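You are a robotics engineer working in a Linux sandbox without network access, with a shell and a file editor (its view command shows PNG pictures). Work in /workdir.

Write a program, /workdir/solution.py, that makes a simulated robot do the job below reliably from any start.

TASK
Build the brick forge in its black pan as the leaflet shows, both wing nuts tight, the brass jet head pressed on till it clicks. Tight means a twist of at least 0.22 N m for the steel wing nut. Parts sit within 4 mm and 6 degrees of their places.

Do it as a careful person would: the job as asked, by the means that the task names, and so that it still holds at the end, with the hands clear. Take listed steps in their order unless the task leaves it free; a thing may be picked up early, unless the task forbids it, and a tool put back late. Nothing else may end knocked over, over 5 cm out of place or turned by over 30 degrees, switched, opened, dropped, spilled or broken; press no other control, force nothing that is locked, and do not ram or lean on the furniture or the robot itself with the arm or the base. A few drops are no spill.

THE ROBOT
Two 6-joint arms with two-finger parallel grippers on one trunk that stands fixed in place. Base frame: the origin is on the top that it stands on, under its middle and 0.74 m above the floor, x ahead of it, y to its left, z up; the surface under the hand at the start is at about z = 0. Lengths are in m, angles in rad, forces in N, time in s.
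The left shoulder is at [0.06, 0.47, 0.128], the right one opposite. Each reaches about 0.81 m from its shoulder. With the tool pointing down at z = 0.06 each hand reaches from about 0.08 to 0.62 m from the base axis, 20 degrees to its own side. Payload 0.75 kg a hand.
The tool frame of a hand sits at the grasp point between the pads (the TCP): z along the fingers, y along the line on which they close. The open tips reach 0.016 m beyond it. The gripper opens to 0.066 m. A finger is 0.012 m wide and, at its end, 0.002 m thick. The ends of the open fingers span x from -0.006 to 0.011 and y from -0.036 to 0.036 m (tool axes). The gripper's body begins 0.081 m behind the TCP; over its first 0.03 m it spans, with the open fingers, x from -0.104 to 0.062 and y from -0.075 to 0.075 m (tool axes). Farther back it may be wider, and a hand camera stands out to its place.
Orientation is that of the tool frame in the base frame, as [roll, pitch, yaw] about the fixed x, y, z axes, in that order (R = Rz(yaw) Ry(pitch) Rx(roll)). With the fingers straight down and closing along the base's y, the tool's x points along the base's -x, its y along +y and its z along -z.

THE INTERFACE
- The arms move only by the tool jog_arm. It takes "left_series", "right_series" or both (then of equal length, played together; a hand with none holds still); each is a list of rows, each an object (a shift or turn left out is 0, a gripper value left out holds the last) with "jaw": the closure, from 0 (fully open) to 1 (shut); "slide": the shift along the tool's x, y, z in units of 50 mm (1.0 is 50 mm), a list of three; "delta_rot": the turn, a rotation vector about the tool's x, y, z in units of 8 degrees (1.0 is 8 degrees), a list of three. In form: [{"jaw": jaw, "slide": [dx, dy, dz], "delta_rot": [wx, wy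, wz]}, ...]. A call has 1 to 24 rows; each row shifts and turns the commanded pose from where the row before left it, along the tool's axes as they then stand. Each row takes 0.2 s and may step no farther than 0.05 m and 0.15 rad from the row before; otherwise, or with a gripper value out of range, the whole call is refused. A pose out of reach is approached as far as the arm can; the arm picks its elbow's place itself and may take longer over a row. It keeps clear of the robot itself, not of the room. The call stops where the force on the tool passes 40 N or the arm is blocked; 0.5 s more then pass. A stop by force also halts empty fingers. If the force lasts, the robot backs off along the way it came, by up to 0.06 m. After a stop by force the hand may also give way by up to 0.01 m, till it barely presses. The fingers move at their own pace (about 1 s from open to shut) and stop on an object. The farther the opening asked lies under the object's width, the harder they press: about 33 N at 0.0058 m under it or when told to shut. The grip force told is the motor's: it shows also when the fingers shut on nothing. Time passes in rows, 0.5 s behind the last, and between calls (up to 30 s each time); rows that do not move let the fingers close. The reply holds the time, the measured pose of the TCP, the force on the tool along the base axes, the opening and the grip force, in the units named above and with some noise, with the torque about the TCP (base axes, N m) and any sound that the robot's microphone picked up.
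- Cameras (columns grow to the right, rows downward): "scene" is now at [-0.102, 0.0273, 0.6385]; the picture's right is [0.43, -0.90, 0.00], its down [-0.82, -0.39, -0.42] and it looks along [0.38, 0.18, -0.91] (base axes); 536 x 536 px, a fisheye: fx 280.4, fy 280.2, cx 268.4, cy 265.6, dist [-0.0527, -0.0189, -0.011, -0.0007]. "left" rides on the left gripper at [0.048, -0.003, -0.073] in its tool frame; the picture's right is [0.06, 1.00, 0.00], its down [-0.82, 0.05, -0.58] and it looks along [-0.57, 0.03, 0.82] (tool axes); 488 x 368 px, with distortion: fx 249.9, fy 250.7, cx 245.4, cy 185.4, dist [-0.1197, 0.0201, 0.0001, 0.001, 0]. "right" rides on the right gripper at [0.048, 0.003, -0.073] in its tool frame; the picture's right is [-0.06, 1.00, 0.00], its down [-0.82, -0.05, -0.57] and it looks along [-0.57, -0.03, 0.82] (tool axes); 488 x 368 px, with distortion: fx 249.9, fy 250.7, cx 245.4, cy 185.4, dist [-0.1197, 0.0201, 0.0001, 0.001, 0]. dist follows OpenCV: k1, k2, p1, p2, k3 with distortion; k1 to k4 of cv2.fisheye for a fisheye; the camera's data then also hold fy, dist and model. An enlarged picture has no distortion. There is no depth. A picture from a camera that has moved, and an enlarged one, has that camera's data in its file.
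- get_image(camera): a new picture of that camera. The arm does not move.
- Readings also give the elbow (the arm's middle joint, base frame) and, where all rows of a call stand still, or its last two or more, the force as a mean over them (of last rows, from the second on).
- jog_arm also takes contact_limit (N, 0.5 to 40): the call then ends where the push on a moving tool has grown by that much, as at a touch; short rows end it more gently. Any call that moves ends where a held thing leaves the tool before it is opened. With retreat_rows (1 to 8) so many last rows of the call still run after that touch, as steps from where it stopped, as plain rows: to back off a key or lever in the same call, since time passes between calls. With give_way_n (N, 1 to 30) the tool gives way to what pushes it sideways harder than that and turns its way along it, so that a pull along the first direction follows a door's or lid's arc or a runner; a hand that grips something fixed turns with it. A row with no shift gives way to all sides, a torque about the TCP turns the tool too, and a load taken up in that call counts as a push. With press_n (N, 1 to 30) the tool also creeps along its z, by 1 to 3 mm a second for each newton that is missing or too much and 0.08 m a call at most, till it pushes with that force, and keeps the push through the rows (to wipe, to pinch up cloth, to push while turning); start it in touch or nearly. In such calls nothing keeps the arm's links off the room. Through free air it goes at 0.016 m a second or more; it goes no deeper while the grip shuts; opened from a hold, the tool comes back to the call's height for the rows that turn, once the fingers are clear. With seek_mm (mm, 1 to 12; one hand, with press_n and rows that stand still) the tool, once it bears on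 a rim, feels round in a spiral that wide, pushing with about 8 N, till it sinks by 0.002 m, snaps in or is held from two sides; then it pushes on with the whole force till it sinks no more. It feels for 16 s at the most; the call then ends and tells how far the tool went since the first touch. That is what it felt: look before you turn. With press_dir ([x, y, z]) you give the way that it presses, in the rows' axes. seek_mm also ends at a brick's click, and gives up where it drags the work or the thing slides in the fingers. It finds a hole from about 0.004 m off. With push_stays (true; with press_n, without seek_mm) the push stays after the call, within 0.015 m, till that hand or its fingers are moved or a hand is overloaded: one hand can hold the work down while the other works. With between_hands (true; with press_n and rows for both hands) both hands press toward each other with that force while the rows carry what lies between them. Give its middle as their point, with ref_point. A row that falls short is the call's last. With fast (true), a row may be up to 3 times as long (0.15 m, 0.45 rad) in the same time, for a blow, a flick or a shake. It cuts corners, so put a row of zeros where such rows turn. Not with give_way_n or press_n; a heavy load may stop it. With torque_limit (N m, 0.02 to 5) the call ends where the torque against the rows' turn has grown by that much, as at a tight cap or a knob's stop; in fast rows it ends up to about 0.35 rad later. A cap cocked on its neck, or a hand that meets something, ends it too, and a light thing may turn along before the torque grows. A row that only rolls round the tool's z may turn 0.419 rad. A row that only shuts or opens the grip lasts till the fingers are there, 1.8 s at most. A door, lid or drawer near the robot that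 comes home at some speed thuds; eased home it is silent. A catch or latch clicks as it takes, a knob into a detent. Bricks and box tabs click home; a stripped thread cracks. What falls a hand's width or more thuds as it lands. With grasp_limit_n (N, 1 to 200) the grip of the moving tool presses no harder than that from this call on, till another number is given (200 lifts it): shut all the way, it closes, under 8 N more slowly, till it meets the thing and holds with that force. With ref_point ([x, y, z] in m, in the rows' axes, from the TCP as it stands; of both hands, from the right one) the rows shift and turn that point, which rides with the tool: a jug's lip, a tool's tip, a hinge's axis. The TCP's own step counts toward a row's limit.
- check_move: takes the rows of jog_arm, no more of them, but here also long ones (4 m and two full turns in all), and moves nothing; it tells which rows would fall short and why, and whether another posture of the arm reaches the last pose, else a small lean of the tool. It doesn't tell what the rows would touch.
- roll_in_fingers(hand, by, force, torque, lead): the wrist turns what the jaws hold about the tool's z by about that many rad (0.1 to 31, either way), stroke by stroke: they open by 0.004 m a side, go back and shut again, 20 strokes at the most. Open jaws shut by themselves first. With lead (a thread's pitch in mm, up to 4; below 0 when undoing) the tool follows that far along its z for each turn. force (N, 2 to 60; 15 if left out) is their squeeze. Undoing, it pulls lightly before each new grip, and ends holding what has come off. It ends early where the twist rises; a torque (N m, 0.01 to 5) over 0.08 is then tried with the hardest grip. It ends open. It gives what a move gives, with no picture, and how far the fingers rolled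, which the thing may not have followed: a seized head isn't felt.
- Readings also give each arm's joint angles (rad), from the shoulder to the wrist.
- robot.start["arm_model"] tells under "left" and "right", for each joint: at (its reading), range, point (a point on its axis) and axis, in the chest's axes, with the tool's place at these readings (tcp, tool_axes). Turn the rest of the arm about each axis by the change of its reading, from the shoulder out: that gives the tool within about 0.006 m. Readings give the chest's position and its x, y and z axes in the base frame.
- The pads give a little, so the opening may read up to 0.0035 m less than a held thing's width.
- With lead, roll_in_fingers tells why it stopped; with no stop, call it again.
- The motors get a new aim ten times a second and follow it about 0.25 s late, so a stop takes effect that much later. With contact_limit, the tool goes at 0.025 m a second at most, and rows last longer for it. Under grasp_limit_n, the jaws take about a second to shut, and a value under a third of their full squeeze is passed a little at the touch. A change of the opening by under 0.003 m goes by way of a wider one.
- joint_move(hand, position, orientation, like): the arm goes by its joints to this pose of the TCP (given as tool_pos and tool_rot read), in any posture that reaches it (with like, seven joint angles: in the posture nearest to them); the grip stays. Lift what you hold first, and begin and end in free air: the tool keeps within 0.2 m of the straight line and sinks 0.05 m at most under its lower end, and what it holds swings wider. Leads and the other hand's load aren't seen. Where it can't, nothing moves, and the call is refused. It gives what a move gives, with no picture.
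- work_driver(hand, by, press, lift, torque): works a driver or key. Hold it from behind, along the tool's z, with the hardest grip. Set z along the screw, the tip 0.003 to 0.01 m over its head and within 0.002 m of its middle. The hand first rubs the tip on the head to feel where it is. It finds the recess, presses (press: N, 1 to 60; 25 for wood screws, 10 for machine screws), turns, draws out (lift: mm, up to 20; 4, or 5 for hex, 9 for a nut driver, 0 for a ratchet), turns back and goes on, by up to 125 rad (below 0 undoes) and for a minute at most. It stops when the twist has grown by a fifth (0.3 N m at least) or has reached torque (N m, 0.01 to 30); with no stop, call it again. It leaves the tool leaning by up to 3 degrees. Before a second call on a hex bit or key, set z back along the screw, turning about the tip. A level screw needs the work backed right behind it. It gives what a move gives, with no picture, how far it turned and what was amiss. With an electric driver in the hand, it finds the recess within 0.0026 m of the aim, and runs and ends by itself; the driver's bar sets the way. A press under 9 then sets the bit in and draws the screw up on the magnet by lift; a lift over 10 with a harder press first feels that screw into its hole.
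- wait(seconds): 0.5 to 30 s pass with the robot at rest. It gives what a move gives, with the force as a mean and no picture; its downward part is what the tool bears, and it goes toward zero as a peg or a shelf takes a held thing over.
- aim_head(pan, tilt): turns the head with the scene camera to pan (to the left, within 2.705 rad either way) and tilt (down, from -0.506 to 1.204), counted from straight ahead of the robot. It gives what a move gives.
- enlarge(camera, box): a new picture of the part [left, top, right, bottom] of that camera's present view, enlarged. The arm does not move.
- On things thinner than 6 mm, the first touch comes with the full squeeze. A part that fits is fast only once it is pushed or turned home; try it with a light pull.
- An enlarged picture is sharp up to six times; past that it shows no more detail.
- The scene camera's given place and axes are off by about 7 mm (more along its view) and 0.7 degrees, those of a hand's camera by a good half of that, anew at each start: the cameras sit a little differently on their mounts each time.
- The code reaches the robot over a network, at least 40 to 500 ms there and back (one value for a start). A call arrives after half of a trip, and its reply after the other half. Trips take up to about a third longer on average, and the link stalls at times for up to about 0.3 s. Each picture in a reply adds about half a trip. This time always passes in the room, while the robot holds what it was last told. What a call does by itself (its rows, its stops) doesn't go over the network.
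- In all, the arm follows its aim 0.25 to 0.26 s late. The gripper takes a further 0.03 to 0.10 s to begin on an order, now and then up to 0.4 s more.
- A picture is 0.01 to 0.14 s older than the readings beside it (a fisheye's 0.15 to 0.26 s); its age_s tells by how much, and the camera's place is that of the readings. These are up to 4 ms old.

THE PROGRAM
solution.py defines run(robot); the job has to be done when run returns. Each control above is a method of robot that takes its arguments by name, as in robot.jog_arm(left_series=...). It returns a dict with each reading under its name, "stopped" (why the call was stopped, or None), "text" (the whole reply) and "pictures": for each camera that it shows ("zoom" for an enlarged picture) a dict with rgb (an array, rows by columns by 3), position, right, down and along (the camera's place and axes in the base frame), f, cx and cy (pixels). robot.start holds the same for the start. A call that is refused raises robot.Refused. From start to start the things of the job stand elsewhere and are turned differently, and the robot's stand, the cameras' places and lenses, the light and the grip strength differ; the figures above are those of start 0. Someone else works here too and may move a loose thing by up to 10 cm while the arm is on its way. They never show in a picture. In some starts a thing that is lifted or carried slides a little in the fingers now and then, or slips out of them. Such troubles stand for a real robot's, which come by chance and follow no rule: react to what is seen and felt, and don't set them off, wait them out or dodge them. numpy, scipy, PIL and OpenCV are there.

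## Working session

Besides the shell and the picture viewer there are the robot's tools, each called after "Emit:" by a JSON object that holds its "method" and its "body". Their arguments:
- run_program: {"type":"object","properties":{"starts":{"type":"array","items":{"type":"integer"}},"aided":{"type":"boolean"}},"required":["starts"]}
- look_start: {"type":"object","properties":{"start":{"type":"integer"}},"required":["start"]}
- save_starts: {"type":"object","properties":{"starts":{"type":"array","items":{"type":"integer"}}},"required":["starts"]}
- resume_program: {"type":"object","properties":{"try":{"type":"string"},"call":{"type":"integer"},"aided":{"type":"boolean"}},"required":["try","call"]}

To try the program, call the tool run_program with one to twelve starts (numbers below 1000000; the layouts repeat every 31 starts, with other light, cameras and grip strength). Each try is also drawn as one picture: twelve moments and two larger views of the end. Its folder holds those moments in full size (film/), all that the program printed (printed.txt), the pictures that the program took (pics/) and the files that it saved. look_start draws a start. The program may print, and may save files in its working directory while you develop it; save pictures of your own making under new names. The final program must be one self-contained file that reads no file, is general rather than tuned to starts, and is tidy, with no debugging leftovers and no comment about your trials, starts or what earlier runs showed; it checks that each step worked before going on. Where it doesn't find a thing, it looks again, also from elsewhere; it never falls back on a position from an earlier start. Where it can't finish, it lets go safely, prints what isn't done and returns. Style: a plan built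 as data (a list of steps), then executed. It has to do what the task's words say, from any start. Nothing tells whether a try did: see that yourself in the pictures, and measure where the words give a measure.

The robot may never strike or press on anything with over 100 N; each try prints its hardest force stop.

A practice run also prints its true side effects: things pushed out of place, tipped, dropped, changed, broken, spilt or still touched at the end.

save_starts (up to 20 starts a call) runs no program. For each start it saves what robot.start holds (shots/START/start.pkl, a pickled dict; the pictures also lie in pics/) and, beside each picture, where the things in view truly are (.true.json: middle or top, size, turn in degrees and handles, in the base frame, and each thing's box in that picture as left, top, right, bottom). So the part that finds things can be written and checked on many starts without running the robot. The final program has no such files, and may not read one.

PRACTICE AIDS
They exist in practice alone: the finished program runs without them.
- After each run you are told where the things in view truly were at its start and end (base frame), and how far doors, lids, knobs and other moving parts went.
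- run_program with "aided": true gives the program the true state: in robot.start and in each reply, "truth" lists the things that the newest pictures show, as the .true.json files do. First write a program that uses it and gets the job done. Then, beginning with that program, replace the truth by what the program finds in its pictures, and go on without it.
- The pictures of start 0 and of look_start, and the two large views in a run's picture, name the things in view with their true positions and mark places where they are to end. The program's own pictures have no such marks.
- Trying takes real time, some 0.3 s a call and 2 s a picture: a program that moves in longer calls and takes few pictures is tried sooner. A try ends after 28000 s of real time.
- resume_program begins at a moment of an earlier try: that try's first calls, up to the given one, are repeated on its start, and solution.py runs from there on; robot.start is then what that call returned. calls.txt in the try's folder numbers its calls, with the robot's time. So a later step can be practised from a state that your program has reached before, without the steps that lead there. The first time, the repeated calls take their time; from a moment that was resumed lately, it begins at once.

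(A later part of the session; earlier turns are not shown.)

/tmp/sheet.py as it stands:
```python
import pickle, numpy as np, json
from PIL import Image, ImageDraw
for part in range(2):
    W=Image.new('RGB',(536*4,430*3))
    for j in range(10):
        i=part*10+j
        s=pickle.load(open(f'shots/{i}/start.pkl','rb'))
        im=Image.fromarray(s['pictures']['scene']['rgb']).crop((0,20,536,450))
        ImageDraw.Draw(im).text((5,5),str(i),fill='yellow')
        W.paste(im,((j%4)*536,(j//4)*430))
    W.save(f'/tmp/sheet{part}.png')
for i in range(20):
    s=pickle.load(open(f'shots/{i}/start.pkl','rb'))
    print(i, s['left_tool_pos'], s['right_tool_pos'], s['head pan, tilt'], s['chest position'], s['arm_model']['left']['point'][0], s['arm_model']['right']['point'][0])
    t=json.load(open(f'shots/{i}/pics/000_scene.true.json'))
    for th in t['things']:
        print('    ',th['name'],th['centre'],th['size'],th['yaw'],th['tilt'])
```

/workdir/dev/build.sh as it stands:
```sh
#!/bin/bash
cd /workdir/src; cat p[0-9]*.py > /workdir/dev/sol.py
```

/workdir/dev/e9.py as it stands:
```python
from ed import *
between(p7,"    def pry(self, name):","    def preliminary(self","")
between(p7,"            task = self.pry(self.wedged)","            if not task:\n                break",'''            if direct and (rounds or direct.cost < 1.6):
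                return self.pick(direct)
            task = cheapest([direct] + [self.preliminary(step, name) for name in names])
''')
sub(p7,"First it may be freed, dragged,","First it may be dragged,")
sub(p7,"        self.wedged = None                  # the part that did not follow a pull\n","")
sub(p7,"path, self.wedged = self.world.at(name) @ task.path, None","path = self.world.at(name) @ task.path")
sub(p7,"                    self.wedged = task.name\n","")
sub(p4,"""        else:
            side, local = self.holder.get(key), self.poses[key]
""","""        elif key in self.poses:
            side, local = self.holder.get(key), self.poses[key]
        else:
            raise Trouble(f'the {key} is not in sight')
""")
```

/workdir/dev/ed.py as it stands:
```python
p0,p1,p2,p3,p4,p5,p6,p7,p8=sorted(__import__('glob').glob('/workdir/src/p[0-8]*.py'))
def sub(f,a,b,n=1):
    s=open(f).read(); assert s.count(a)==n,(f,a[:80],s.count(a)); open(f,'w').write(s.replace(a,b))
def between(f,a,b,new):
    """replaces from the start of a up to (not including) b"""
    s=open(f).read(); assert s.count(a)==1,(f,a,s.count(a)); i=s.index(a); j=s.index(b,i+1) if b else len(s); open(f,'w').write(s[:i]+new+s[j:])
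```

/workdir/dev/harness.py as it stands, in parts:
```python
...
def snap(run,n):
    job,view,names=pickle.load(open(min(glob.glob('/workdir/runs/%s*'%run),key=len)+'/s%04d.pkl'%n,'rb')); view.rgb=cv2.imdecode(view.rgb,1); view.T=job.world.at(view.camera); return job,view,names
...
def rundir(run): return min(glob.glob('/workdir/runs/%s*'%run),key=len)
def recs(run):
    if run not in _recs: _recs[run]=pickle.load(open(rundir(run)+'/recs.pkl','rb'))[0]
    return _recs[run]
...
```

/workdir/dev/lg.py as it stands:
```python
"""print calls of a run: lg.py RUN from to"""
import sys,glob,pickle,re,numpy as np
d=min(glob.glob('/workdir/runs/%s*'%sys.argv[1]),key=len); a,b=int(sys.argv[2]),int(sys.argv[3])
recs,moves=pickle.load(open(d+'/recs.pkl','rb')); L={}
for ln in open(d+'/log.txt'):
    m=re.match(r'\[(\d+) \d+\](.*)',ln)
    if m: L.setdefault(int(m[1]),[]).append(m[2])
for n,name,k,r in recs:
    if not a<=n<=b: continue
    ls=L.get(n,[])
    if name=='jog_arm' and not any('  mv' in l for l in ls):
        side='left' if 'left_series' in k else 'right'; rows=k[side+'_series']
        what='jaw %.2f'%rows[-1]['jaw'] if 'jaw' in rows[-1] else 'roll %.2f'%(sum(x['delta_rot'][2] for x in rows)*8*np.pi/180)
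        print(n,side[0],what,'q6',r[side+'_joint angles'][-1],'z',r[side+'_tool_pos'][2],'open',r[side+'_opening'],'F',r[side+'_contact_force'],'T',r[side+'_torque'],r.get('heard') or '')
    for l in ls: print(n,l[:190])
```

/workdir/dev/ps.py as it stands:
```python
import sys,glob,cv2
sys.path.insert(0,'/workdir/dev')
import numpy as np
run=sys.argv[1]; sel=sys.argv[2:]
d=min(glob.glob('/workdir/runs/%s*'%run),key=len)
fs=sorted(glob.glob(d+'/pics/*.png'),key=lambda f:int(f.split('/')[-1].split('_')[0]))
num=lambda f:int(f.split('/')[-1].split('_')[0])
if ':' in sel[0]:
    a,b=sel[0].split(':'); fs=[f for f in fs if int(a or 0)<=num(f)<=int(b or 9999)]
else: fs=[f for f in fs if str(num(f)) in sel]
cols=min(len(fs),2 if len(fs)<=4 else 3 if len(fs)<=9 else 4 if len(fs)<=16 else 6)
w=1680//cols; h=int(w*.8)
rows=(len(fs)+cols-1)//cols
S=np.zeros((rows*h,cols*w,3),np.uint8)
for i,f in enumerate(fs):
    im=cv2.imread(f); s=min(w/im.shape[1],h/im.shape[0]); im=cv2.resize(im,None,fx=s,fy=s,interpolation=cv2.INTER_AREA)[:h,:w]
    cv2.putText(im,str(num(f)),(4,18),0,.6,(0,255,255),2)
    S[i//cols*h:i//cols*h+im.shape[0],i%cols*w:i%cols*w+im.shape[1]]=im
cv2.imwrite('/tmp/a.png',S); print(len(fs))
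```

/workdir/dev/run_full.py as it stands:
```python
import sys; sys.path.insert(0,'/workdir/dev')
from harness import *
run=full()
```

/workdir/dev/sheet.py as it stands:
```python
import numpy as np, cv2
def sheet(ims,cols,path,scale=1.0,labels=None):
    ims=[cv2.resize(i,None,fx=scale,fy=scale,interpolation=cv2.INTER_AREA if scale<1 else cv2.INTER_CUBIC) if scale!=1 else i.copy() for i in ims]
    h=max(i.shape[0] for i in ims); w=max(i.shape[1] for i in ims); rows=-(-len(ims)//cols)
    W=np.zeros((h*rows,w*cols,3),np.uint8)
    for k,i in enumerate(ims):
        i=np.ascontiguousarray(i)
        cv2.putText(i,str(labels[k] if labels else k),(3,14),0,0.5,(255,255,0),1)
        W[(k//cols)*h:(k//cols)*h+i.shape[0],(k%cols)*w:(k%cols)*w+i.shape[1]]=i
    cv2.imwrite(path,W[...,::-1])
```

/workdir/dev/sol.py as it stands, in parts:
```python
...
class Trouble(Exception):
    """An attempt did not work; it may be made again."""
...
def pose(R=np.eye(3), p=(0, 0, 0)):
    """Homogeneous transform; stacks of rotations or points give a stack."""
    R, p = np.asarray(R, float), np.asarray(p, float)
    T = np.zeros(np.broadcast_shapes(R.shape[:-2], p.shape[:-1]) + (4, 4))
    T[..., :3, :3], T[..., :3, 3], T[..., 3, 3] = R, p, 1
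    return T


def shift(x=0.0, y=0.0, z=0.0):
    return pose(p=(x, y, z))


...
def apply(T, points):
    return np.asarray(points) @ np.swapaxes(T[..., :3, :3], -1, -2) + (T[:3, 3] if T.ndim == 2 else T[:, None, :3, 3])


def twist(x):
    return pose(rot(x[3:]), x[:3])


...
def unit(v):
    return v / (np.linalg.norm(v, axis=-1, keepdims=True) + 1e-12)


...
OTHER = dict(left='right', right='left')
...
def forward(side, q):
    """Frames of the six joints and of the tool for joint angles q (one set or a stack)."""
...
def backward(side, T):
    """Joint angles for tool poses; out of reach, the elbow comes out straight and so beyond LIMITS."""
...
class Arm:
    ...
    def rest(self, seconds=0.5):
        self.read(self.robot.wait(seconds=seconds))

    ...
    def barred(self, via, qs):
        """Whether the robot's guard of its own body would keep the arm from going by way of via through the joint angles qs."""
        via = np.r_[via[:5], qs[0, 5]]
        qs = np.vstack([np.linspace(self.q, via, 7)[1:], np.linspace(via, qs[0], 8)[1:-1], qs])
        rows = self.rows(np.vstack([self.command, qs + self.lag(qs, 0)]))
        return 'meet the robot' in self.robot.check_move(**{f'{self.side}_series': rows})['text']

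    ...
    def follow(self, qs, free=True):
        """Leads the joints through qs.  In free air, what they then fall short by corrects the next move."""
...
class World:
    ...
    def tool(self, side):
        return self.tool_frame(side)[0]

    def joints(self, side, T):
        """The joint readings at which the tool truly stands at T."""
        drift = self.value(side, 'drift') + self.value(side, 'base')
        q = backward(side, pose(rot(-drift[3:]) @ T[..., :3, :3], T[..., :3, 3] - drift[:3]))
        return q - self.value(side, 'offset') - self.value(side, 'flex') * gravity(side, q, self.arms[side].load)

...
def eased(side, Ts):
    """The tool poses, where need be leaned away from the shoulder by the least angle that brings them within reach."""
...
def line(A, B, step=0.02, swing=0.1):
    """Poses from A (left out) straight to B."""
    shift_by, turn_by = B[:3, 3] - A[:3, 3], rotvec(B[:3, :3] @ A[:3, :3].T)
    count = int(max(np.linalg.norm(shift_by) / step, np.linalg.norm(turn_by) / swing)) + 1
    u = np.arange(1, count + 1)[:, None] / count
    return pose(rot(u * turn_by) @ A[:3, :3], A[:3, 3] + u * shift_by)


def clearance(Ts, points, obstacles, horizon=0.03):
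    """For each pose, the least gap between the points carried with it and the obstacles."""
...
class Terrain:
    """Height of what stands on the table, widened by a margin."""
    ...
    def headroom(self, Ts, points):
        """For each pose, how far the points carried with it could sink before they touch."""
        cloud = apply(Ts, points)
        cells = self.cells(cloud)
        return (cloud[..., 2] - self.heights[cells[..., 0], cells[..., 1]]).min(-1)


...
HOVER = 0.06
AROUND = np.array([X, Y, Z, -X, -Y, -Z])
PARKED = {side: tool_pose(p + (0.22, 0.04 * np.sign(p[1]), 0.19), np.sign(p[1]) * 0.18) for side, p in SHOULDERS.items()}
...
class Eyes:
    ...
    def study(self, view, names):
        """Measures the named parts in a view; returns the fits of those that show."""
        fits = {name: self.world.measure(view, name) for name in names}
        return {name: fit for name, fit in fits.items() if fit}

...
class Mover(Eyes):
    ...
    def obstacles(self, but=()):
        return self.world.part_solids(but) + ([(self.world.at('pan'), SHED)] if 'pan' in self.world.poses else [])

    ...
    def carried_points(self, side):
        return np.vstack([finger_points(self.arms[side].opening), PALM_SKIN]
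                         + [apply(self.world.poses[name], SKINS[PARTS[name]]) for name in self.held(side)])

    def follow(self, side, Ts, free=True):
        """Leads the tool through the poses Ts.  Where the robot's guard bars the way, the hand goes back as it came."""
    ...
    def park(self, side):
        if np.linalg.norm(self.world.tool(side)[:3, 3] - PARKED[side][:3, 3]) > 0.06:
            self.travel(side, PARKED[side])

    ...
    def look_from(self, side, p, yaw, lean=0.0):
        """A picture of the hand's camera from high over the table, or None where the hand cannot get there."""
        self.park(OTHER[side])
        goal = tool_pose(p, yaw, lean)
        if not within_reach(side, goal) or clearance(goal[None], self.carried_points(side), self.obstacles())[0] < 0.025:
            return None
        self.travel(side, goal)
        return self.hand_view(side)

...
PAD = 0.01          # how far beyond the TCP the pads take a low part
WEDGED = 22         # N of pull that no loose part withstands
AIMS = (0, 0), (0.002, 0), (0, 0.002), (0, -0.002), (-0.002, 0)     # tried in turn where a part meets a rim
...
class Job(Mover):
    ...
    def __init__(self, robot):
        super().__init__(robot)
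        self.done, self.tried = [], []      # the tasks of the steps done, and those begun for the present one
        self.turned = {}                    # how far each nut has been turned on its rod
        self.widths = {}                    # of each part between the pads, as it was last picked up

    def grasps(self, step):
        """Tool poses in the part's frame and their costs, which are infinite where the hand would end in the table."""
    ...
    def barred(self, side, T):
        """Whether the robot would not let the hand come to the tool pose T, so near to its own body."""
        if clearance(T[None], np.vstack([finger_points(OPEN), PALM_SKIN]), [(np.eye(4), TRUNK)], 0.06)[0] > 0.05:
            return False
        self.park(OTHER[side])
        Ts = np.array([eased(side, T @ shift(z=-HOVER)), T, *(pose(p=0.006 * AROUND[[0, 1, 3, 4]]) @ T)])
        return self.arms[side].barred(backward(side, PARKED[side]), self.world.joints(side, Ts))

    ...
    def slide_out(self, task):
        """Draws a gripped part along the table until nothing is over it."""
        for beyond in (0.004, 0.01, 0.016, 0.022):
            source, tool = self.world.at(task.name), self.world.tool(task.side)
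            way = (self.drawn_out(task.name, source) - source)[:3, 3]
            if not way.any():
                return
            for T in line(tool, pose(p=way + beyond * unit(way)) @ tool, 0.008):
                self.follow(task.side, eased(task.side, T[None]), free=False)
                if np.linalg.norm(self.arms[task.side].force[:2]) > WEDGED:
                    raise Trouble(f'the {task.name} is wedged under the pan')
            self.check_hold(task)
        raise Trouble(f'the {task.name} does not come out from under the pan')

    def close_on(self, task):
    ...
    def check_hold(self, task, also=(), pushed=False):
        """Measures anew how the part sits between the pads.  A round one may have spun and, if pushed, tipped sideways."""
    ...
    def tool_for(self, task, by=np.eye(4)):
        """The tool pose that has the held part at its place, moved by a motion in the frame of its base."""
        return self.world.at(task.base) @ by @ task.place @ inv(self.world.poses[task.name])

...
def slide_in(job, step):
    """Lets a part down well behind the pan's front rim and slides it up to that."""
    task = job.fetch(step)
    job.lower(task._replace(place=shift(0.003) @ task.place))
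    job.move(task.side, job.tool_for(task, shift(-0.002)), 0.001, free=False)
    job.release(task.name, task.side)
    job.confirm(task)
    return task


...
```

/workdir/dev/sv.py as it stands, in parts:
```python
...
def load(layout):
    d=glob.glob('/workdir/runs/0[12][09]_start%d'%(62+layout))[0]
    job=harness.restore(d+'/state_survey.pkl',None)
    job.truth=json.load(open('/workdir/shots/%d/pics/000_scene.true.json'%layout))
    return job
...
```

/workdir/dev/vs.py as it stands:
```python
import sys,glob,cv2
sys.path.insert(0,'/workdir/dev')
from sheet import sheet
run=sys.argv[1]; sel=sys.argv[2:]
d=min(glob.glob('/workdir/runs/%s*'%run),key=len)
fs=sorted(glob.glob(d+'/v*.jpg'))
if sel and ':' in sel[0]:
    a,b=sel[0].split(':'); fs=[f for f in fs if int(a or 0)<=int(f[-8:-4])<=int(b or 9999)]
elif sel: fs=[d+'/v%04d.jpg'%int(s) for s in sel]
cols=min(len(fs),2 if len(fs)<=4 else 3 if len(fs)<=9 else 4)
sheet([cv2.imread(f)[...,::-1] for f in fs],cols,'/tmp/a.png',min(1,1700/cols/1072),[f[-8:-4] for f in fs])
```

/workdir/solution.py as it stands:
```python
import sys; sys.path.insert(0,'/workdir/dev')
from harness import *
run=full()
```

```bash
cd /workdir; grep -E "PICK (back|first nut|second nut)" runs/049_start309/log.txt runs/049_start319/log.txt | cut -c1-140; awk '$1>333 && $1<1042 {print $4}' runs/049_start319/calls.txt | sort | uniq -c; python dev/lg.py 049_start315 81 92 | cut -c1-150 | tail -6; python dev/lg.py 049_start315 612 619 | cut -c1-150; cd dev; python vs.py 049_start309 84 90 93 98; cp /tmp/a.png /tmp/b.png; python ps.py 049_start312 38:48 >/dev/null; python - <<'E'
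import cv2,numpy as np
a=cv2.imread('/tmp/b.png'); cv2.imwrite('/tmp/b.png',cv2.resize(a,None,fx=0.6,fy=0.6,interpolation=cv2.INTER_AREA))
a=cv2.imread('/tmp/a.png'); cv2.imwrite('/tmp/a.png',cv2.resize(a,None,fx=0.8,fy=0.8,interpolation=cv2.INTER_AREA))
E
```

```text
runs/049_start309/log.txt:[73 143] PICK back wall left cost 2.3 lean -41 open 0.052 at [0.518, 0.056, -0.0] 75
runs/049_start309/log.txt:[118 212] PICK back wall left cost 1.2 lean -41 open 0.052 at [0.512, 0.046, -0.0] 81
runs/049_start309/log.txt:[279 462] PICK first nut left cost 0.1 lean -0 open 0.039 at [0.147, 0.2, -0.0] 12
runs/049_start309/log.txt:[384 656] PICK second nut left cost 1.2 lean -41 open 0.039 at [0.361, 0.146, -0.0] 17
runs/049_start309/log.txt:[415 724] PICK second nut right cost 0.1 lean -0 open 0.039 at [0.171, -0.002, 0.0] 135
runs/049_start319/log.txt:[67 106] PICK back wall right cost 0.6 lean -27 open 0.052 at [0.153, 0.041, -0.0] 72
runs/049_start319/log.txt:[255 328] PICK second nut left cost 0.1 lean -0 open 0.039 at [0.325, 0.384, 0.0] 110
runs/049_start319/log.txt:[972 475] PICK first nut left cost 2.6 lean 15 open 0.066 at [0.161, 0.374, 0.0] 23
runs/049_start319/log.txt:[1007 647] PICK first nut right cost 0.1 lean -0 open 0.039 at [0.141, -0.122, -0.0] 135
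    636 check_move
     20 enlarge
     49 jog_arm
      3 wait
89  look scene | pan 0.79/334  
89  CHECKPOINT 2
89  OFFSET tile [-0.9, 0.1, -3.4] [-0.1, 0.2, 0.0] {}
89  STEP stand the back wall
91  PICK back wall left cost 1.2 lean -20 open 0.052 at [0.557, 0.103, 0.0] 172
92 l jaw 0.21 q6 -0.047 z 0.3188 open 0.052 F [-0.5, 1.2, -0.9] T [0.05, -0.11, 0.0] 
612 l roll 0.03 q6 -1.157 z 0.1614 open 0.0181 F [2.5, -5.2, 5.1] T [0.08, -0.2, 0.47] 
613 l roll 0.03 q6 -1.187 z 0.1614 open 0.0181 F [0.8, -2.8, 4.1] T [-0.21, -0.25, 0.47] 
614 l roll 0.03 q6 -1.21 z 0.1614 open 0.0181 F [-1.1, -1.3, -1.1] T [0.01, -0.18, 0.6] 
615 l roll 0.03 q6 -1.218 z 0.1614 open 0.0181 F [-3.8, 0.7, 0.6] T [-0.07, -0.2, 0.87] 
616 l roll -0.15 q6 -1.192 z 0.1615 open 0.018 F [-4.4, 4.5, -0.9] T [-0.04, -0.1, -0.14] 
617 l jaw 0.00 q6 -1.19 z 0.1624 open 0.0659 F [-5.5, 6.1, -1.9] T [-0.09, -0.12, 0.02] 
618  look left | pan 0.88/102  | roof 0.84/102   TRUE d[0, -2, 0] tilt 0/0
618  PRINT tighten the left wing nut: the first nut is not seen on its rod
```

View /tmp/b.png

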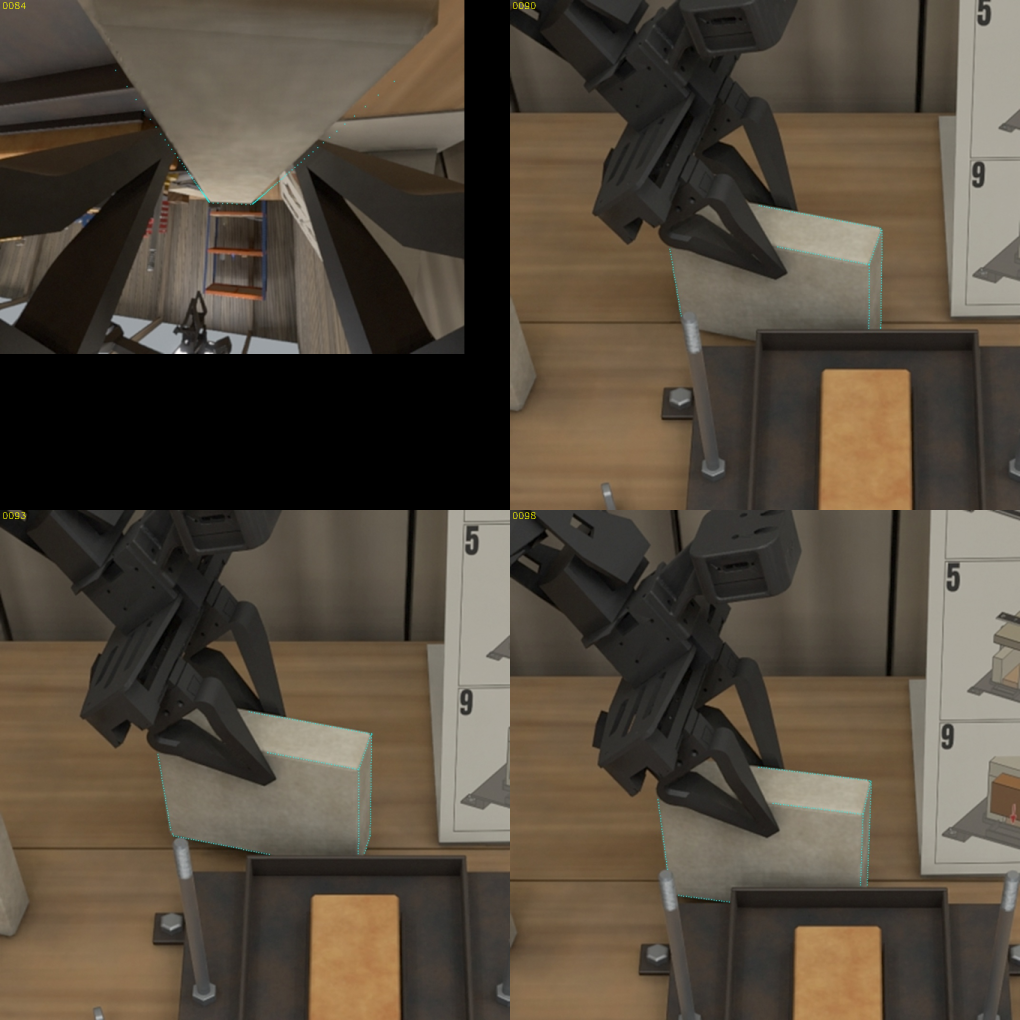

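View /tmp/a.png

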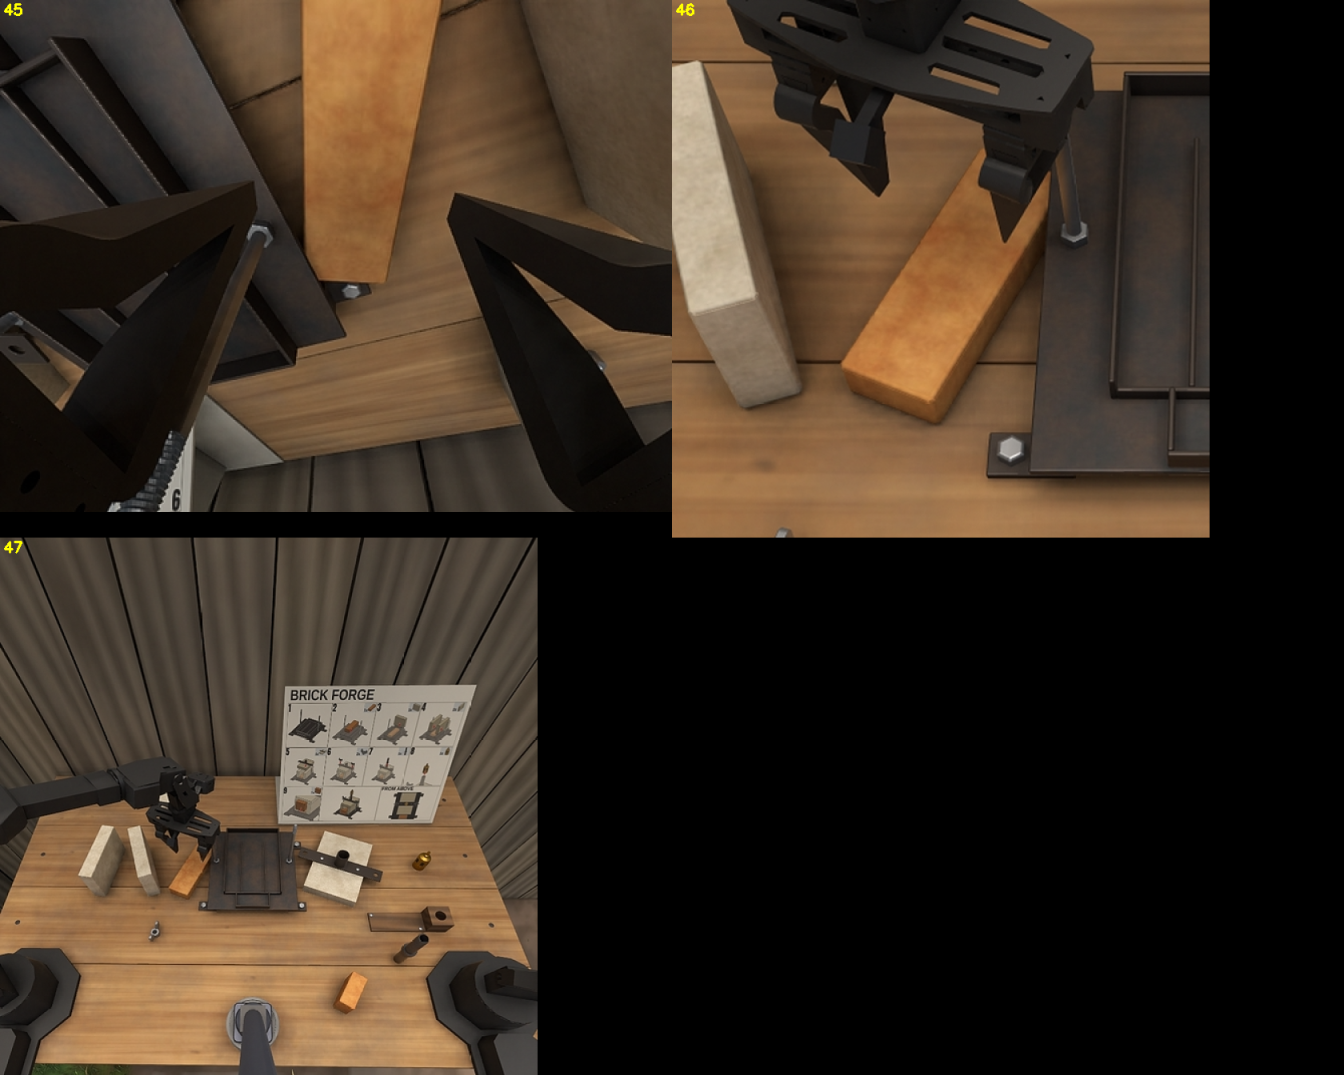

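```bash
cd /workdir; sed -n 36,140p src/p5*.py; grep -lE "wiggle|rock|wedge" dev/*.py; python dev/lg.py 049_start312 30 50 | grep -vE "look" | cut -c1-130
```

```text
    count = int(max(np.linalg.norm(shift_by) / step, np.linalg.norm(turn_by) / swing)) + 1
    u = np.arange(1, count + 1)[:, None] / count
    return pose(rot(u * turn_by) @ A[:3, :3], A[:3, 3] + u * shift_by)


def clearance(Ts, points, obstacles, horizon=0.03):
    """For each pose, the least gap between the points carried with it and the obstacles."""
    gaps, middle = np.full((len(Ts), len(points)), horizon), points.mean(0)
    reach = np.linalg.norm(points - middle, axis=1).max() + horizon
    for T, solids in obstacles:
        local = inv(T) @ Ts
        low = np.min([solid.middle - solid.half for solid in solids], 0)[:, None] - horizon
        high = np.max([solid.middle + solid.half for solid in solids], 0)[:, None] + horizon
        centres = (local[:, :3, :3] @ middle + local[:, :3, 3]).T
        near = np.flatnonzero(np.linalg.norm(centres - centres.clip(low, high), axis=0) < reach)
        cloud = local[near, :3, :3] @ points.T + local[near, :3, 3:]
        i, j = np.nonzero(((cloud > low) & (cloud < high)).all(1))
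        cloud = np.ascontiguousarray(cloud[i, :, j].T)
        for solid in solids if len(i) else ():
            k = np.flatnonzero((np.abs(cloud - solid.middle[:, None]) < solid.half[:, None] + horizon).all(0))
            gaps[near[i[k]], j[k]] = np.minimum(gaps[near[i[k]], j[k]], solid.gap(cloud[:, k]))
    return gaps.min(1)


class Terrain:
    """Height of what stands on the table, widened by a margin."""

    CELL, CORNER, CELLS = 0.003, np.array([-0.3, -0.81]), (400, 540)

    def __init__(self, obstacles, margin):
        heights = np.zeros(self.CELLS, np.float32)
        for T, solids in obstacles:
            for solid in solids:
                cells = self.cells(apply(T, solid.edges[:2].reshape(-1, 3)))
                i, j = np.mgrid[tuple(slice(a, b + 1) for a, b in zip(cells.min(0), cells.max(0)))].reshape(2, -1)
                planes = solid.planes @ inv(T)
                upward = np.where(np.abs(planes[:, 2]) < 1e-6, 1e-6, planes[:, 2])
                levels = (0.002 - (np.c_[i, j] * self.CELL + self.CORNER) @ planes[:, :2].T - planes[:, 3]) / upward
                top, bottom = levels[:, upward > 0].min(1), levels[:, upward < 0].max(1)
                heights[i, j] = np.maximum(heights[i, j], np.where(top > bottom, top - 0.002, 0))
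        width = 2 * round(margin / self.CELL) + 1
        self.heights = cv2.dilate(heights, cv2.getStructuringElement(cv2.MORPH_ELLIPSE, (width, width)))

    def cells(self, points):
        return np.rint((points[..., :2] - self.CORNER) / self.CELL).astype(int).clip(0, np.array(self.CELLS) - 1)

    def headroom(self, Ts, points):
        """For each pose, how far the points carried with it could sink before they touch."""
        cloud = apply(Ts, points)
        cells = self.cells(cloud)
        return (cloud[..., 2] - self.heights[cells[..., 0], cells[..., 1]]).min(-1)


def to_polar(side, T):
    """The wrist's bearing, distance and height from the shoulder; the tool's yaw from that bearing, its lean and roll."""
    x, y, z = T[:3, 3] - HAND * T[:3, 2] - SHOULDERS[side]
    yaw, pitch, roll = Rotation.from_matrix((T @ DOWN)[:3, :3]).as_euler('ZYX')
    return np.array([np.arctan2(y, x), np.hypot(x, y), z, wrap(yaw - np.arctan2(y, x)), pitch, roll])


def from_polar(side, v):
    bearing, distance, z, yaw, pitch, roll = v.T
    wrist = SHOULDERS[side] + np.c_[distance * np.cos(bearing), distance * np.sin(bearing), z]
    return pose(Rotation.from_euler('ZYX', np.c_[yaw + bearing, pitch, roll]).as_matrix(), wrist) @ DOWN @ shift(z=HAND)


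def routes(side, A, B, points, terrain, margin, cruise=0.0, detours=60):
    """Yields ever better routes that lead the points from A to B over the terrain: three legs of tool poses each.

    The legs go up, across and down.  The way across is the direct one or a detour, and height costs extra.
    It keeps the points at least at the height cruise where the arm can reach that high.
    With the least margin, the tool may also lean on the way to stay within reach.
    """
    a, b = to_polar(side, A), to_polar(side, B)
    scale, random, best = np.array([0.45, 1, 0, 0.12, 0.25, 0.25]), np.random.default_rng(0), np.inf
    for attempt in range(detours + 1):
        share = np.sort(random.uniform(0.1, 0.9, (attempt and 1 + attempt % 2, 1)), 0)
        vias = a + share * (b - a)
        vias[:, :2] += random.normal(0, (0.15, 0.07), (len(vias), 2))
        vias[:, 3] += random.normal(0, 0.3, len(vias)) * (b[3] - a[3])
        corners = [a, *vias, b]
        v = np.vstack([a] + [np.linspace(p, q, int(np.linalg.norm((q - p) * scale) / 0.012) + 2)[1:]
                             for p, q in zip(corners, corners[1:])])
        if len(v) > best or v[:, 1].min() < 0.12:
            continue
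        v[:, 2] = 0
        Ts = from_polar(side, v)
        ground = -apply(Ts, points)[..., 2].min(1)
        ceiling = np.sqrt(np.maximum(0.597 ** 2 - v[:, 1] ** 2, 0))
        need = np.maximum(margin - terrain.headroom(Ts, points), np.minimum(ground + cruise, ceiling))
        need[[0, -1]] = np.maximum(need[[0, -1]], (a[2], b[2]))
        steps = np.arange(len(v))
        v[:, 2] = (need - 0.012 * np.maximum(np.abs(steps[:, None] - steps) - 1, 0)).max(1)
        hull = np.minimum(np.maximum.accumulate(v[:, 2]), np.maximum.accumulate(v[::-1, 2])[::-1])
        v[:, 2] = np.maximum(need, np.minimum(hull, ceiling))
        Ts = from_polar(side, v)
        cost = len(v) + (0 if cruise else np.sum(v[:, 2] - ground) / 0.05)
        if margin == MARGINS[-1] and cost < best and not within_reach(side, Ts).all():
            Ts = eased(side, Ts)
            cost += 100 if terrain.headroom(Ts, points).min() > margin / 2 else np.inf
        if cost < best and within_reach(side, Ts).all() and np.abs(np.diff(backward(side, Ts), axis=0)).max() < 1:
            best = cost
            yield [line(A, Ts[0]), Ts[1:], line(Ts[-1], B)]


dev/e3.py
dev/e9.py
dev/sol.py
dev/sol_048.py
dev/t14.py
dev/x1.py
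dev/x2.py
30    mv left 19 err [0.4, 1.5, 1.8, 0.1, -0.1, -0.2] F [-0.1, 0.1, -2.1] 
32  PICK tile left cost 2.5 lean -0 open 0.066 at [0.375, 0.135, -0.0] 156
33 l jaw 0.00 q6 -0.012 z 0.3152 open 0.0657 F [0.0, 0.0, -0.5] T [0.02, 0.06, 0.0] 
34    mv left 15 err [1.7, 0.3, 0.7, -0.1, 0.0, 0.4] F [-4.0, 3.2, -2.0] 
35    mv left 5 err [-2.2, -0.4, -1.2, 0.2, 0.3, -0.3] F [0.5, -0.8, 1.3] 
39    mv left 3 err [-0.1, 0.8, -0.1, -0.2, -0.1, 0.2] F [-0.4, -1.2, 2.7] 
41    mv left 4 err [0.1, 0.4, -0.3, -0.1, 0.1, 0.1] F [0.2, -0.6, 2.5] 
43 l jaw 1.00 q6 0.386 z 0.0271 open 0.0516 F [-0.9, 0.0, 0.7] T [0.03, -0.14, 0.01] 
45    mv left 1 err [-5.8, 5.2, -0.2, 1.0, 1.3, -0.1] F [13.6, -15.6, -2.1] contact
46    mv left 1 err [-11.6, 10.3, -0.3, 1.7, 2.2, -0.1] F [26.2, -26.5, -10.8] contact
46  PRINT lay the hearth tile: the tile is wedged under the pan
50    mv left 1 err [0.6, -0.3, 0.1, 0.1, 0.1, -0.0] F [5.3, -5.8, -5.4] contact
```

```bash
cd /workdir/dev; grep -nE -B2 -A12 "wiggle|rock|wedge" e9.py | cut -c1-170 | head -50; grep -nE "wiggle|rock|wedge" e3.py x1.py x2.py t14.py | cut -c1-200; cat > t50.py <<'E'
from harness import *
job,view,names=snap('049_start309',93); w=job.world; side='left'
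job.study(view,names)
recs_,moves=pickle.load(open(rundir('049_start309')+'/recs.pkl','rb'))
pts=job.carried_points(side); obs=job.obstacles(['back wall'])
print('start clearance',clearance(w.tool(side)[None],pts,obs), 'low',apply(w.tool(side),pts)[:,2].min())
for room in MARGINS:
    print(room,'headroom',Terrain(obs,0.8*room).headroom(w.tool(side),pts))
for m in moves:
    if m['n'] in (94,95):
        job.arms[side].q=m['aim']; T=w.tool(side); print(m['n'],m['rows'],T[:3,3].round(3),'low',apply(T,pts)[:,2].min().round(3),clearance(T[None],pts,obs))
k=[r for r in recs_ if r[0]==95][0][2]['left_series']; T=forward(side,[m for m in moves if m['n']==94][0]['aim'])[-1]
for row in k:
    T=T@twist(np.r_[np.array(row['slide'])*.05,np.array(row['delta_rot'])*8*DEG]); job.arms[side].q=backward(side,T); U=w.tool(side)
    print(U[:3,3].round(3),'low',apply(U,pts)[:,2].min().round(3),clearance(U[None],pts,obs).round(4),Terrain(obs,0.8*MARGINS[-1]).headroom(U,pts).round(3))
E
python t50.py; sed -n 1,34p ../src/p5*.py
```

```text
1-from ed import *
2-between(p7,"    def pry(self, name):","    def preliminary(self","")
3:between(p7,"            task = self.pry(self.wedged)","            if not task:\n                break",'''            if direct and (rounds or direct.cost < 1.6):
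4-                return self.pick(direct)
5-            task = cheapest([direct] + [self.preliminary(step, name) for name in names])
6-''')
7-sub(p7,"First it may be freed, dragged,","First it may be dragged,")
8:sub(p7,"        self.wedged = None                  # the part that did not follow a pull\n","")
9:sub(p7,"path, self.wedged = self.world.at(name) @ task.path, None","path = self.world.at(name) @ task.path")
10:sub(p7,"                    self.wedged = task.name\n","")
11-sub(p4,"""        else:
12-            side, local = self.holder.get(key), self.poses[key]
13-""","""        elif key in self.poses:
14-            side, local = self.holder.get(key), self.poses[key]
15-        else:
16-            raise Trouble(f'the {key} is not in sight')
17-""")
e3.py:87:sub(p7,'''        self.widths = {} ''','''        self.wedged = None                  # the part that did not follow a pull
e3.py:114:        """The Drag that levers a wedged part out from under the plate by its free end, or first a Task that makes room for that."""
e3.py:150:            task = self.pry(self.wedged) if self.wedged in names else None
e3.py:193:        path, self.wedged = self.world.at(name) @ task.path, None
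e3.py:223:                    self.wedged = task.name
e3.py:224:                    raise Trouble(f'the {task.name} is wedged under the pan')
x1.py:1:"""experiments: wedged tile; rolled grip"""
x1.py:11:def wedge(job):
x1.py:50:    elif np.linalg.norm(job.world.at('tile')[:2,3]-(.37,.148))<.02: wedge(job)
x2.py:2:def rock(job,dx,lift,pull,cycles):
x2.py:23:    rock(job,0,9,.008,6); rock(job,.04,9,.008,8)
t14.py:21:        out.append('DRAG[%s]%s(%.1f) %s>%s '%(t.name,t.side[0],t.cost,(r/DEG).round(),(T@M)[:2,3])); job.wedged=None
t14.py:25:    if abs(w.at('tile')[:2,3]-(.37,.148)).max()<.01: job.wedged='tile'
start clearance [0.01] low 0.014448567297406664
0.032 headroom -0.028825309770469695
0.022 headroom -0.028821457820301086
0.015 headroom -0.028817605870132476
0.01 headroom 0.014448567297406664
94 3 [0.53 0.05 0.14] low 0.058 [0.02]
95 9 [ 0.47 -0.    0.14] low 0.068 [0.02]
[0.52 0.04 0.15] low 0.077 [0.03] 0.034
[0.51 0.04 0.15] low 0.077 [0.03] 0.034
[0.5  0.03 0.15] low 0.076 [0.03] 0.034
[0.5  0.02 0.15] low 0.076 [0.03] 0.033
[0.49 0.02 0.15] low 0.075 [0.03] 0.032
[0.48 0.01 0.15] low 0.075 [0.03] 0.032
[0.48 0.01 0.16] low 0.081 [0.03] 0.038
[0.47 0.   0.16] low 0.084 [0.03] 0.035
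[ 0.46 -0.    0.16] low 0.084 [0.03] 0.034
# ---------------------------------------------------------------- clearance and routes

DOWN = turn(Y, np.pi)
MARGINS = 0.032, 0.022, 0.015, 0.01     # a route keeps the widest of these that the arm's reach allows


def tool_pose(p, yaw=0.0, lean=0.0):
    """Fingers down and closing across the heading yaw; a lean above zero points them along that heading."""
    return pose(p=p) @ turn(Z, yaw) @ turn(Y, -lean) @ DOWN


def within_reach(side, Ts):
    q = backward(side, Ts)
    return ((q > LIMITS[0]) & (q < LIMITS[1])).all(-1)


def over_table(Ts, opening, slack=0.001):
    fingers, palm = (Ts[:, 2, :3] @ points.T + Ts[:, 2, 3:] for points in (finger_points(opening), PALM_SKIN))
    return (fingers.min(1) > -slack) & (palm.min(1) > 0.01)


def eased(side, Ts):
    """The tool poses, where need be leaned away from the shoulder by the least angle that brings them within reach."""
    outward = unit((Ts[..., :3, 3] - SHOULDERS[side]) * (1, 1, 0))
    result, due = Ts, ~within_reach(side, Ts)
    for lean in np.arange(1, 9) * 1.5 * DEG if due.any() else ():
        leaned = pose(rot(lean * np.cross(outward, Z)) @ Ts[..., :3, :3], Ts[..., :3, 3])
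        helps = due & within_reach(side, leaned)
        result, due = np.where(helps[..., None, None], leaned, result), due & ~helps
    return result


def line(A, B, step=0.02, swing=0.1):
    """Poses from A (left out) straight to B."""
```

```bash
cd /workdir/dev; sed -n 1,24p x2.py | cut -c1-200; python - <<'E'
import pickle,numpy as np
recs,_=pickle.load(open('/workdir/runs/049_start312/recs.pkl','rb')); last=None
for n,name,k,r in recs:
    for t in r.get('truth') or []:
        if 'tile' in t['name']:
            v=(t['centre'],t.get('turn_deg',t.get('yaw')),t['tilt'])
            if last is None: print(list(t))
            if v!=last: print(n,r.get('time_s'),v)
            last=v
    if name=='jog_arm' and np.linalg.norm(r['left_contact_force'])>20: print('   ',n,r['time_s'],r['left_contact_force'])
E
```

```text
from x1 import *
def rock(job,dx,lift,pull,cycles):
    w=job.world; side='left'; arm=job.arms[side]; T=w.at('tile')
    tools=[shift(dx)@tool_pose(.026*Z,y) for y in (0,np.pi)]
    tool=min(tools,key=lambda t:abs(backward(side,w.at('tile')@t)[5]))
    approach(job,'tile',side,tool,OPEN); arm.grip(0); arm.rest(); w.hand_over('tile',side); job.widths['tile']=.052
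    way=rot(-25*DEG*Z)@T[:3,0]; H=w.tool(side); axis=np.cross(T[:3,0],Z); jam=apply(T,(-.07,0,0))
    for k in range(cycles):
        adv=(w.tool(side)[:3,3]-H[:3,3])@way if k else 0
        for a in (lift,-1.5):
            G=pose(p=way*(adv*.8+pull))@pose(p=jam)@turn(axis,a*DEG)@pose(p=-jam)@H
            s=arm.follow(w.joints(side,line(w.tool(side),G,.006)[-3:]),False)
            log('R',k,a,'hand',((w.tool(side)[:3,3]-H[:3,3])*1e3).round(1),'F',arm.force,'T',arm.torque,arm.opening,s)
            if s: break
        if k%2 or s: log('TRUE',tr(job,'tile'))
        if s: break
    job.let_go('tile',side,OPEN); w.loosen('tile',spread(np.array([6,6,1]),np.array([1,1,4]))); job.move(side,w.tool(side)@shift(z=-.05),.008); job.look(side,'tile'); log('TRUE',tr(job,'tile'))
def go(robot):
    patch(); job=restore(rundir('034_start2')+'/state_survey.pkl',robot); w=job.world
    for a in job.arms.values(): a.read(robot.start)
    T=w.at('tile')
    if T[0,0]>0: w.poses['tile']=T@turn(Z,np.pi)
    rock(job,0,9,.008,6); rock(job,.04,9,.008,8)
run=guarded(go)
['name', 'centre', 'size', 'yaw', 'tilt', 'foot_top_z']
1 1.3 ([0.37, 0.148, 0.012], -113.0, 1)
    45 99.8 [13.6, -15.6, -2.1]
    46 100.8 [26.2, -26.5, -10.8]
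85 149.2 ([0.37, 0.149, 0.012], -113.0, 1)
    85 149.2 [22.4, -24.5, -10.1]
    121 194.1 [23.4, -23.6, -9.0]
122 195.3 ([0.369, 0.149, 0.012], -113.0, 1)
125 199.8 ([0.369, 0.15, 0.012], -114.0, 1)
    156 238.9 [21.2, -22.2, -7.9]
    191 288.1 [25.0, -24.6, -12.6]
195 294.7 ([0.368, 0.151, 0.012], -114.0, 1)
    227 338.2 [21.2, -20.9, -7.5]
    262 386.0 [21.9, -23.6, -10.7]
266 391.9 ([0.368, 0.152, 0.012], -114.0, 1)
    299 440.2 [15.8, -15.8, -4.1]
303 446.3 ([0.367, 0.152, 0.012], -114.0, 1)
```

```bash
cd /workdir/dev; cp -r ../src src_049; python - <<'E'
from ed import *
sub(p7,'''            for T in line(tool, pose(p=way + beyond * unit(way)) @ tool, 0.008):
                self.follow(task.side, eased(task.side, T[None]), free=False)
                if np.linalg.norm(self.arms[task.side].force[:2]) > WEDGED:
                    raise Trouble(f'the {task.name} is wedged under the pan')
            self.check_hold(task)
        raise Trouble(f'the {task.name} does not come out from under the pan')
''','''            for T in line(tool, pose(p=way + beyond * unit(way)) @ tool, 0.0035):
                self.follow(task.side, eased(task.side, T[None]), free=False)
                self.keep_pulling(task)
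            self.check_hold(task)
        raise Trouble(f'the {task.name} does not come out from under the pan')

    def keep_pulling(self, task):
        """Pulls no harder at a part that is wedged, but steadily, until it has given way a little."""
        for _ in range(12):
            if np.linalg.norm(self.arms[task.side].force) < WEDGED:
                return
            self.arms[task.side].rest(10)
        raise Trouble(f'the {task.name} is wedged under the pan')
''')
sub(p7,"WEDGED = 22 ","WEDGED = 27 ")
sub(p7,'''        self.park(OTHER[side])
        Ts = np.array([eased(side, T @ shift(z=-HOVER)), T, *(pose(p=0.006 * AROUND[[0, 1, 3, 4]]) @ T)])
        return self.arms[side].barred(backward(side, PARKED[side]), self.world.joints(side, Ts))
''','''        key = side, T.round(3).tobytes()
        if key not in self.verdicts:
            self.park(OTHER[side])
            Ts = np.array([eased(side, T @ shift(z=-HOVER)), T, *(pose(p=0.006 * AROUND[[0, 1, 3, 4]]) @ T)])
            self.verdicts[key] = self.arms[side].barred(backward(side, PARKED[side]), self.world.joints(side, Ts))
        return self.verdicts[key]
''')
sub(p7,"        self.widths = {}                    # of each part between the pads, as it was last picked up\n",
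"        self.widths = {}                    # of each part between the pads, as it was last picked up\n        self.verdicts = {}                  # of the robot's guard on the tool poses that it was asked about\n")
sub(p8,"shift(0.003) @ task.place","shift(0.005) @ task.place")
sub(p8,"job.tool_for(task, shift(-0.002)), 0.001, free=False)","job.tool_for(task, shift(-0.003)), 0.001, free=False)")
E
cd ..; bash dev/build.sh; sed 's/full()/full(stop=2)/' dev/run_full.py > solution.py
```

```text
(no output)
```

Emit:
{"method": "run_program", "body": {"starts": [312,95,33], "aided": true}}

```text
start 312: the program ran to its end; ended at 296 s after 130 calls; force stops 0; side effects: none; picture: runs/050_start312/film.png
truly, at the start (base frame, m): orange hearth tile middle [0.37, 0.148, 0.012], turned -113.0 degrees; back wall brick middle [0.575, 0.227, 0.043], turned -175.0 degrees; long wall brick middle [0.376, 0.262, 0.043], turned 109.0 degrees; long wall brick middle [0.376, 0.36, 0.043], turned -98.0 degrees; orange door brick middle [0.063, -0.194, 0.028], turned 149.0 degrees; forge roof middle [0.383, -0.214, 0.031], turned 68.0 degrees; burner tube middle [0.145, -0.318, 0.058], turned 54.0 degrees; steel wing nut middle [0.202, 0.22, 0.013], turned 166.0 degrees; steel wing nut middle [0.614, 0.289, 0.013], turned 19.0 degrees; brass jet head middle [0.396, -0.421, 0.027], turned -173.0 degrees; leaflet middle [0.631, -0.279, 0.133], turned -89.0 degrees
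truly, at the end (base frame, m): orange hearth tile middle [0.369, -0.001, 0.041], turned 90.0 degrees; back wall brick middle [0.575, 0.227, 0.043], turned -175.0 degrees; long wall brick middle [0.376, 0.262, 0.043], turned 109.0 degrees; long wall brick middle [0.376, 0.36, 0.043], turned -98.0 degrees; orange door brick middle [0.063, -0.194, 0.028], turned 149.0 degrees; forge roof middle [0.383, -0.214, 0.031], turned 68.0 degrees; burner tube middle [0.145, -0.318, 0.058], turned 54.0 degrees; steel wing nut middle [0.202, 0.22, 0.013], turned 166.0 degrees; steel wing nut middle [0.614, 0.289, 0.013], turned 19.0 degrees; leaflet middle [0.631, -0.279, 0.133], turned -89.0 degrees
cpu 35 sim 295 calls 130 wall 15:58:52-16:04:33

start 95: the program ran to its end; ended at 289 s after 134 calls; force stops 0; side effects: none; picture: runs/050_start95/film.png
truly, at the start (base frame, m): orange hearth tile middle [0.37, 0.148, 0.012], turned -113.0 degrees; back wall brick middle [0.575, 0.227, 0.043], turned -175.0 degrees; long wall brick middle [0.376, 0.262, 0.043], turned 109.0 degrees; long wall brick middle [0.376, 0.36, 0.043], turned -98.0 degrees; orange door brick middle [0.063, -0.194, 0.028], turned 149.0 degrees; forge roof middle [0.383, -0.214, 0.031], turned 68.0 degrees; burner tube middle [0.145, -0.318, 0.058], turned 54.0 degrees; steel wing nut middle [0.202, 0.22, 0.013], turned 166.0 degrees; steel wing nut middle [0.614, 0.289, 0.013], turned 19.0 degrees; brass jet head middle [0.397, -0.421, 0.027], turned -173.0 degrees; leaflet middle [0.631, -0.279, 0.133], turned -89.0 degrees
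truly, at the end (base frame, m): orange hearth tile middle [0.369, 0.001, 0.041], turned -90.0 degrees; back wall brick middle [0.575, 0.227, 0.043], turned -175.0 degrees; long wall brick middle [0.376, 0.262, 0.043], turned 109.0 degrees; long wall brick middle [0.376, 0.36, 0.043], turned -98.0 degrees; orange door brick middle [0.063, -0.194, 0.028], turned 149.0 degrees; forge roof middle [0.383, -0.214, 0.031], turned 68.0 degrees; burner tube middle [0.145, -0.318, 0.058], turned 54.0 degrees; steel wing nut middle [0.202, 0.22, 0.013], turned 166.0 degrees; steel wing nut middle [0.614, 0.289, 0.013], turned 19.0 degrees; brass jet head middle [0.397, -0.421, 0.027], turned -173.0 degrees; leaflet middle [0.631, -0.279, 0.133], turned -89.0 degrees
cpu 36 sim 288 calls 134 wall 15:58:52-16:04:38

start 33: the program ran to its end; ended at 235 s after 96 calls; force stops 0; side effects: none; picture: runs/050_start33/film.png
truly, at the start (base frame, m): orange hearth tile middle [0.37, 0.148, 0.012], turned -113.0 degrees; back wall brick middle [0.575, 0.227, 0.043], turned -175.0 degrees; long wall brick middle [0.376, 0.262, 0.043], turned 109.0 degrees; long wall brick middle [0.376, 0.36, 0.043], turned -98.0 degrees; orange door brick middle [0.063, -0.194, 0.028], turned 149.0 degrees; forge roof middle [0.383, -0.214, 0.031], turned 68.0 degrees; burner tube middle [0.145, -0.318, 0.058], turned 54.0 degrees; steel wing nut middle [0.202, 0.22, 0.013], turned 166.0 degrees; steel wing nut middle [0.614, 0.289, 0.013], turned 19.0 degrees; brass jet head middle [0.396, -0.421, 0.027], turned -173.0 degrees; leaflet middle [0.631, -0.279, 0.133], turned -89.0 degrees
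truly, at the end (base frame, m): orange hearth tile middle [0.369, 0.001, 0.041], turned -90.0 degrees; back wall brick middle [0.575, 0.227, 0.043], turned -175.0 degrees; long wall brick middle [0.376, 0.262, 0.043], turned 109.0 degrees; long wall brick middle [0.376, 0.36, 0.043], turned -98.0 degrees; orange door brick middle [0.063, -0.194, 0.028], turned 149.0 degrees; forge roof middle [0.383, -0.214, 0.031], turned 68.0 degrees; burner tube middle [0.145, -0.318, 0.058], turned 54.0 degrees; steel wing nut middle [0.202, 0.22, 0.013], turned 166.0 degrees; steel wing nut middle [0.614, 0.289, 0.013], turned 19.0 degrees; brass jet head middle [0.396, -0.421, 0.027], turned -173.0 degrees; leaflet middle [0.631, -0.279, 0.133], turned -89.0 degrees
cpu 33 sim 235 calls 96 wall 15:58:52-16:03:36
```

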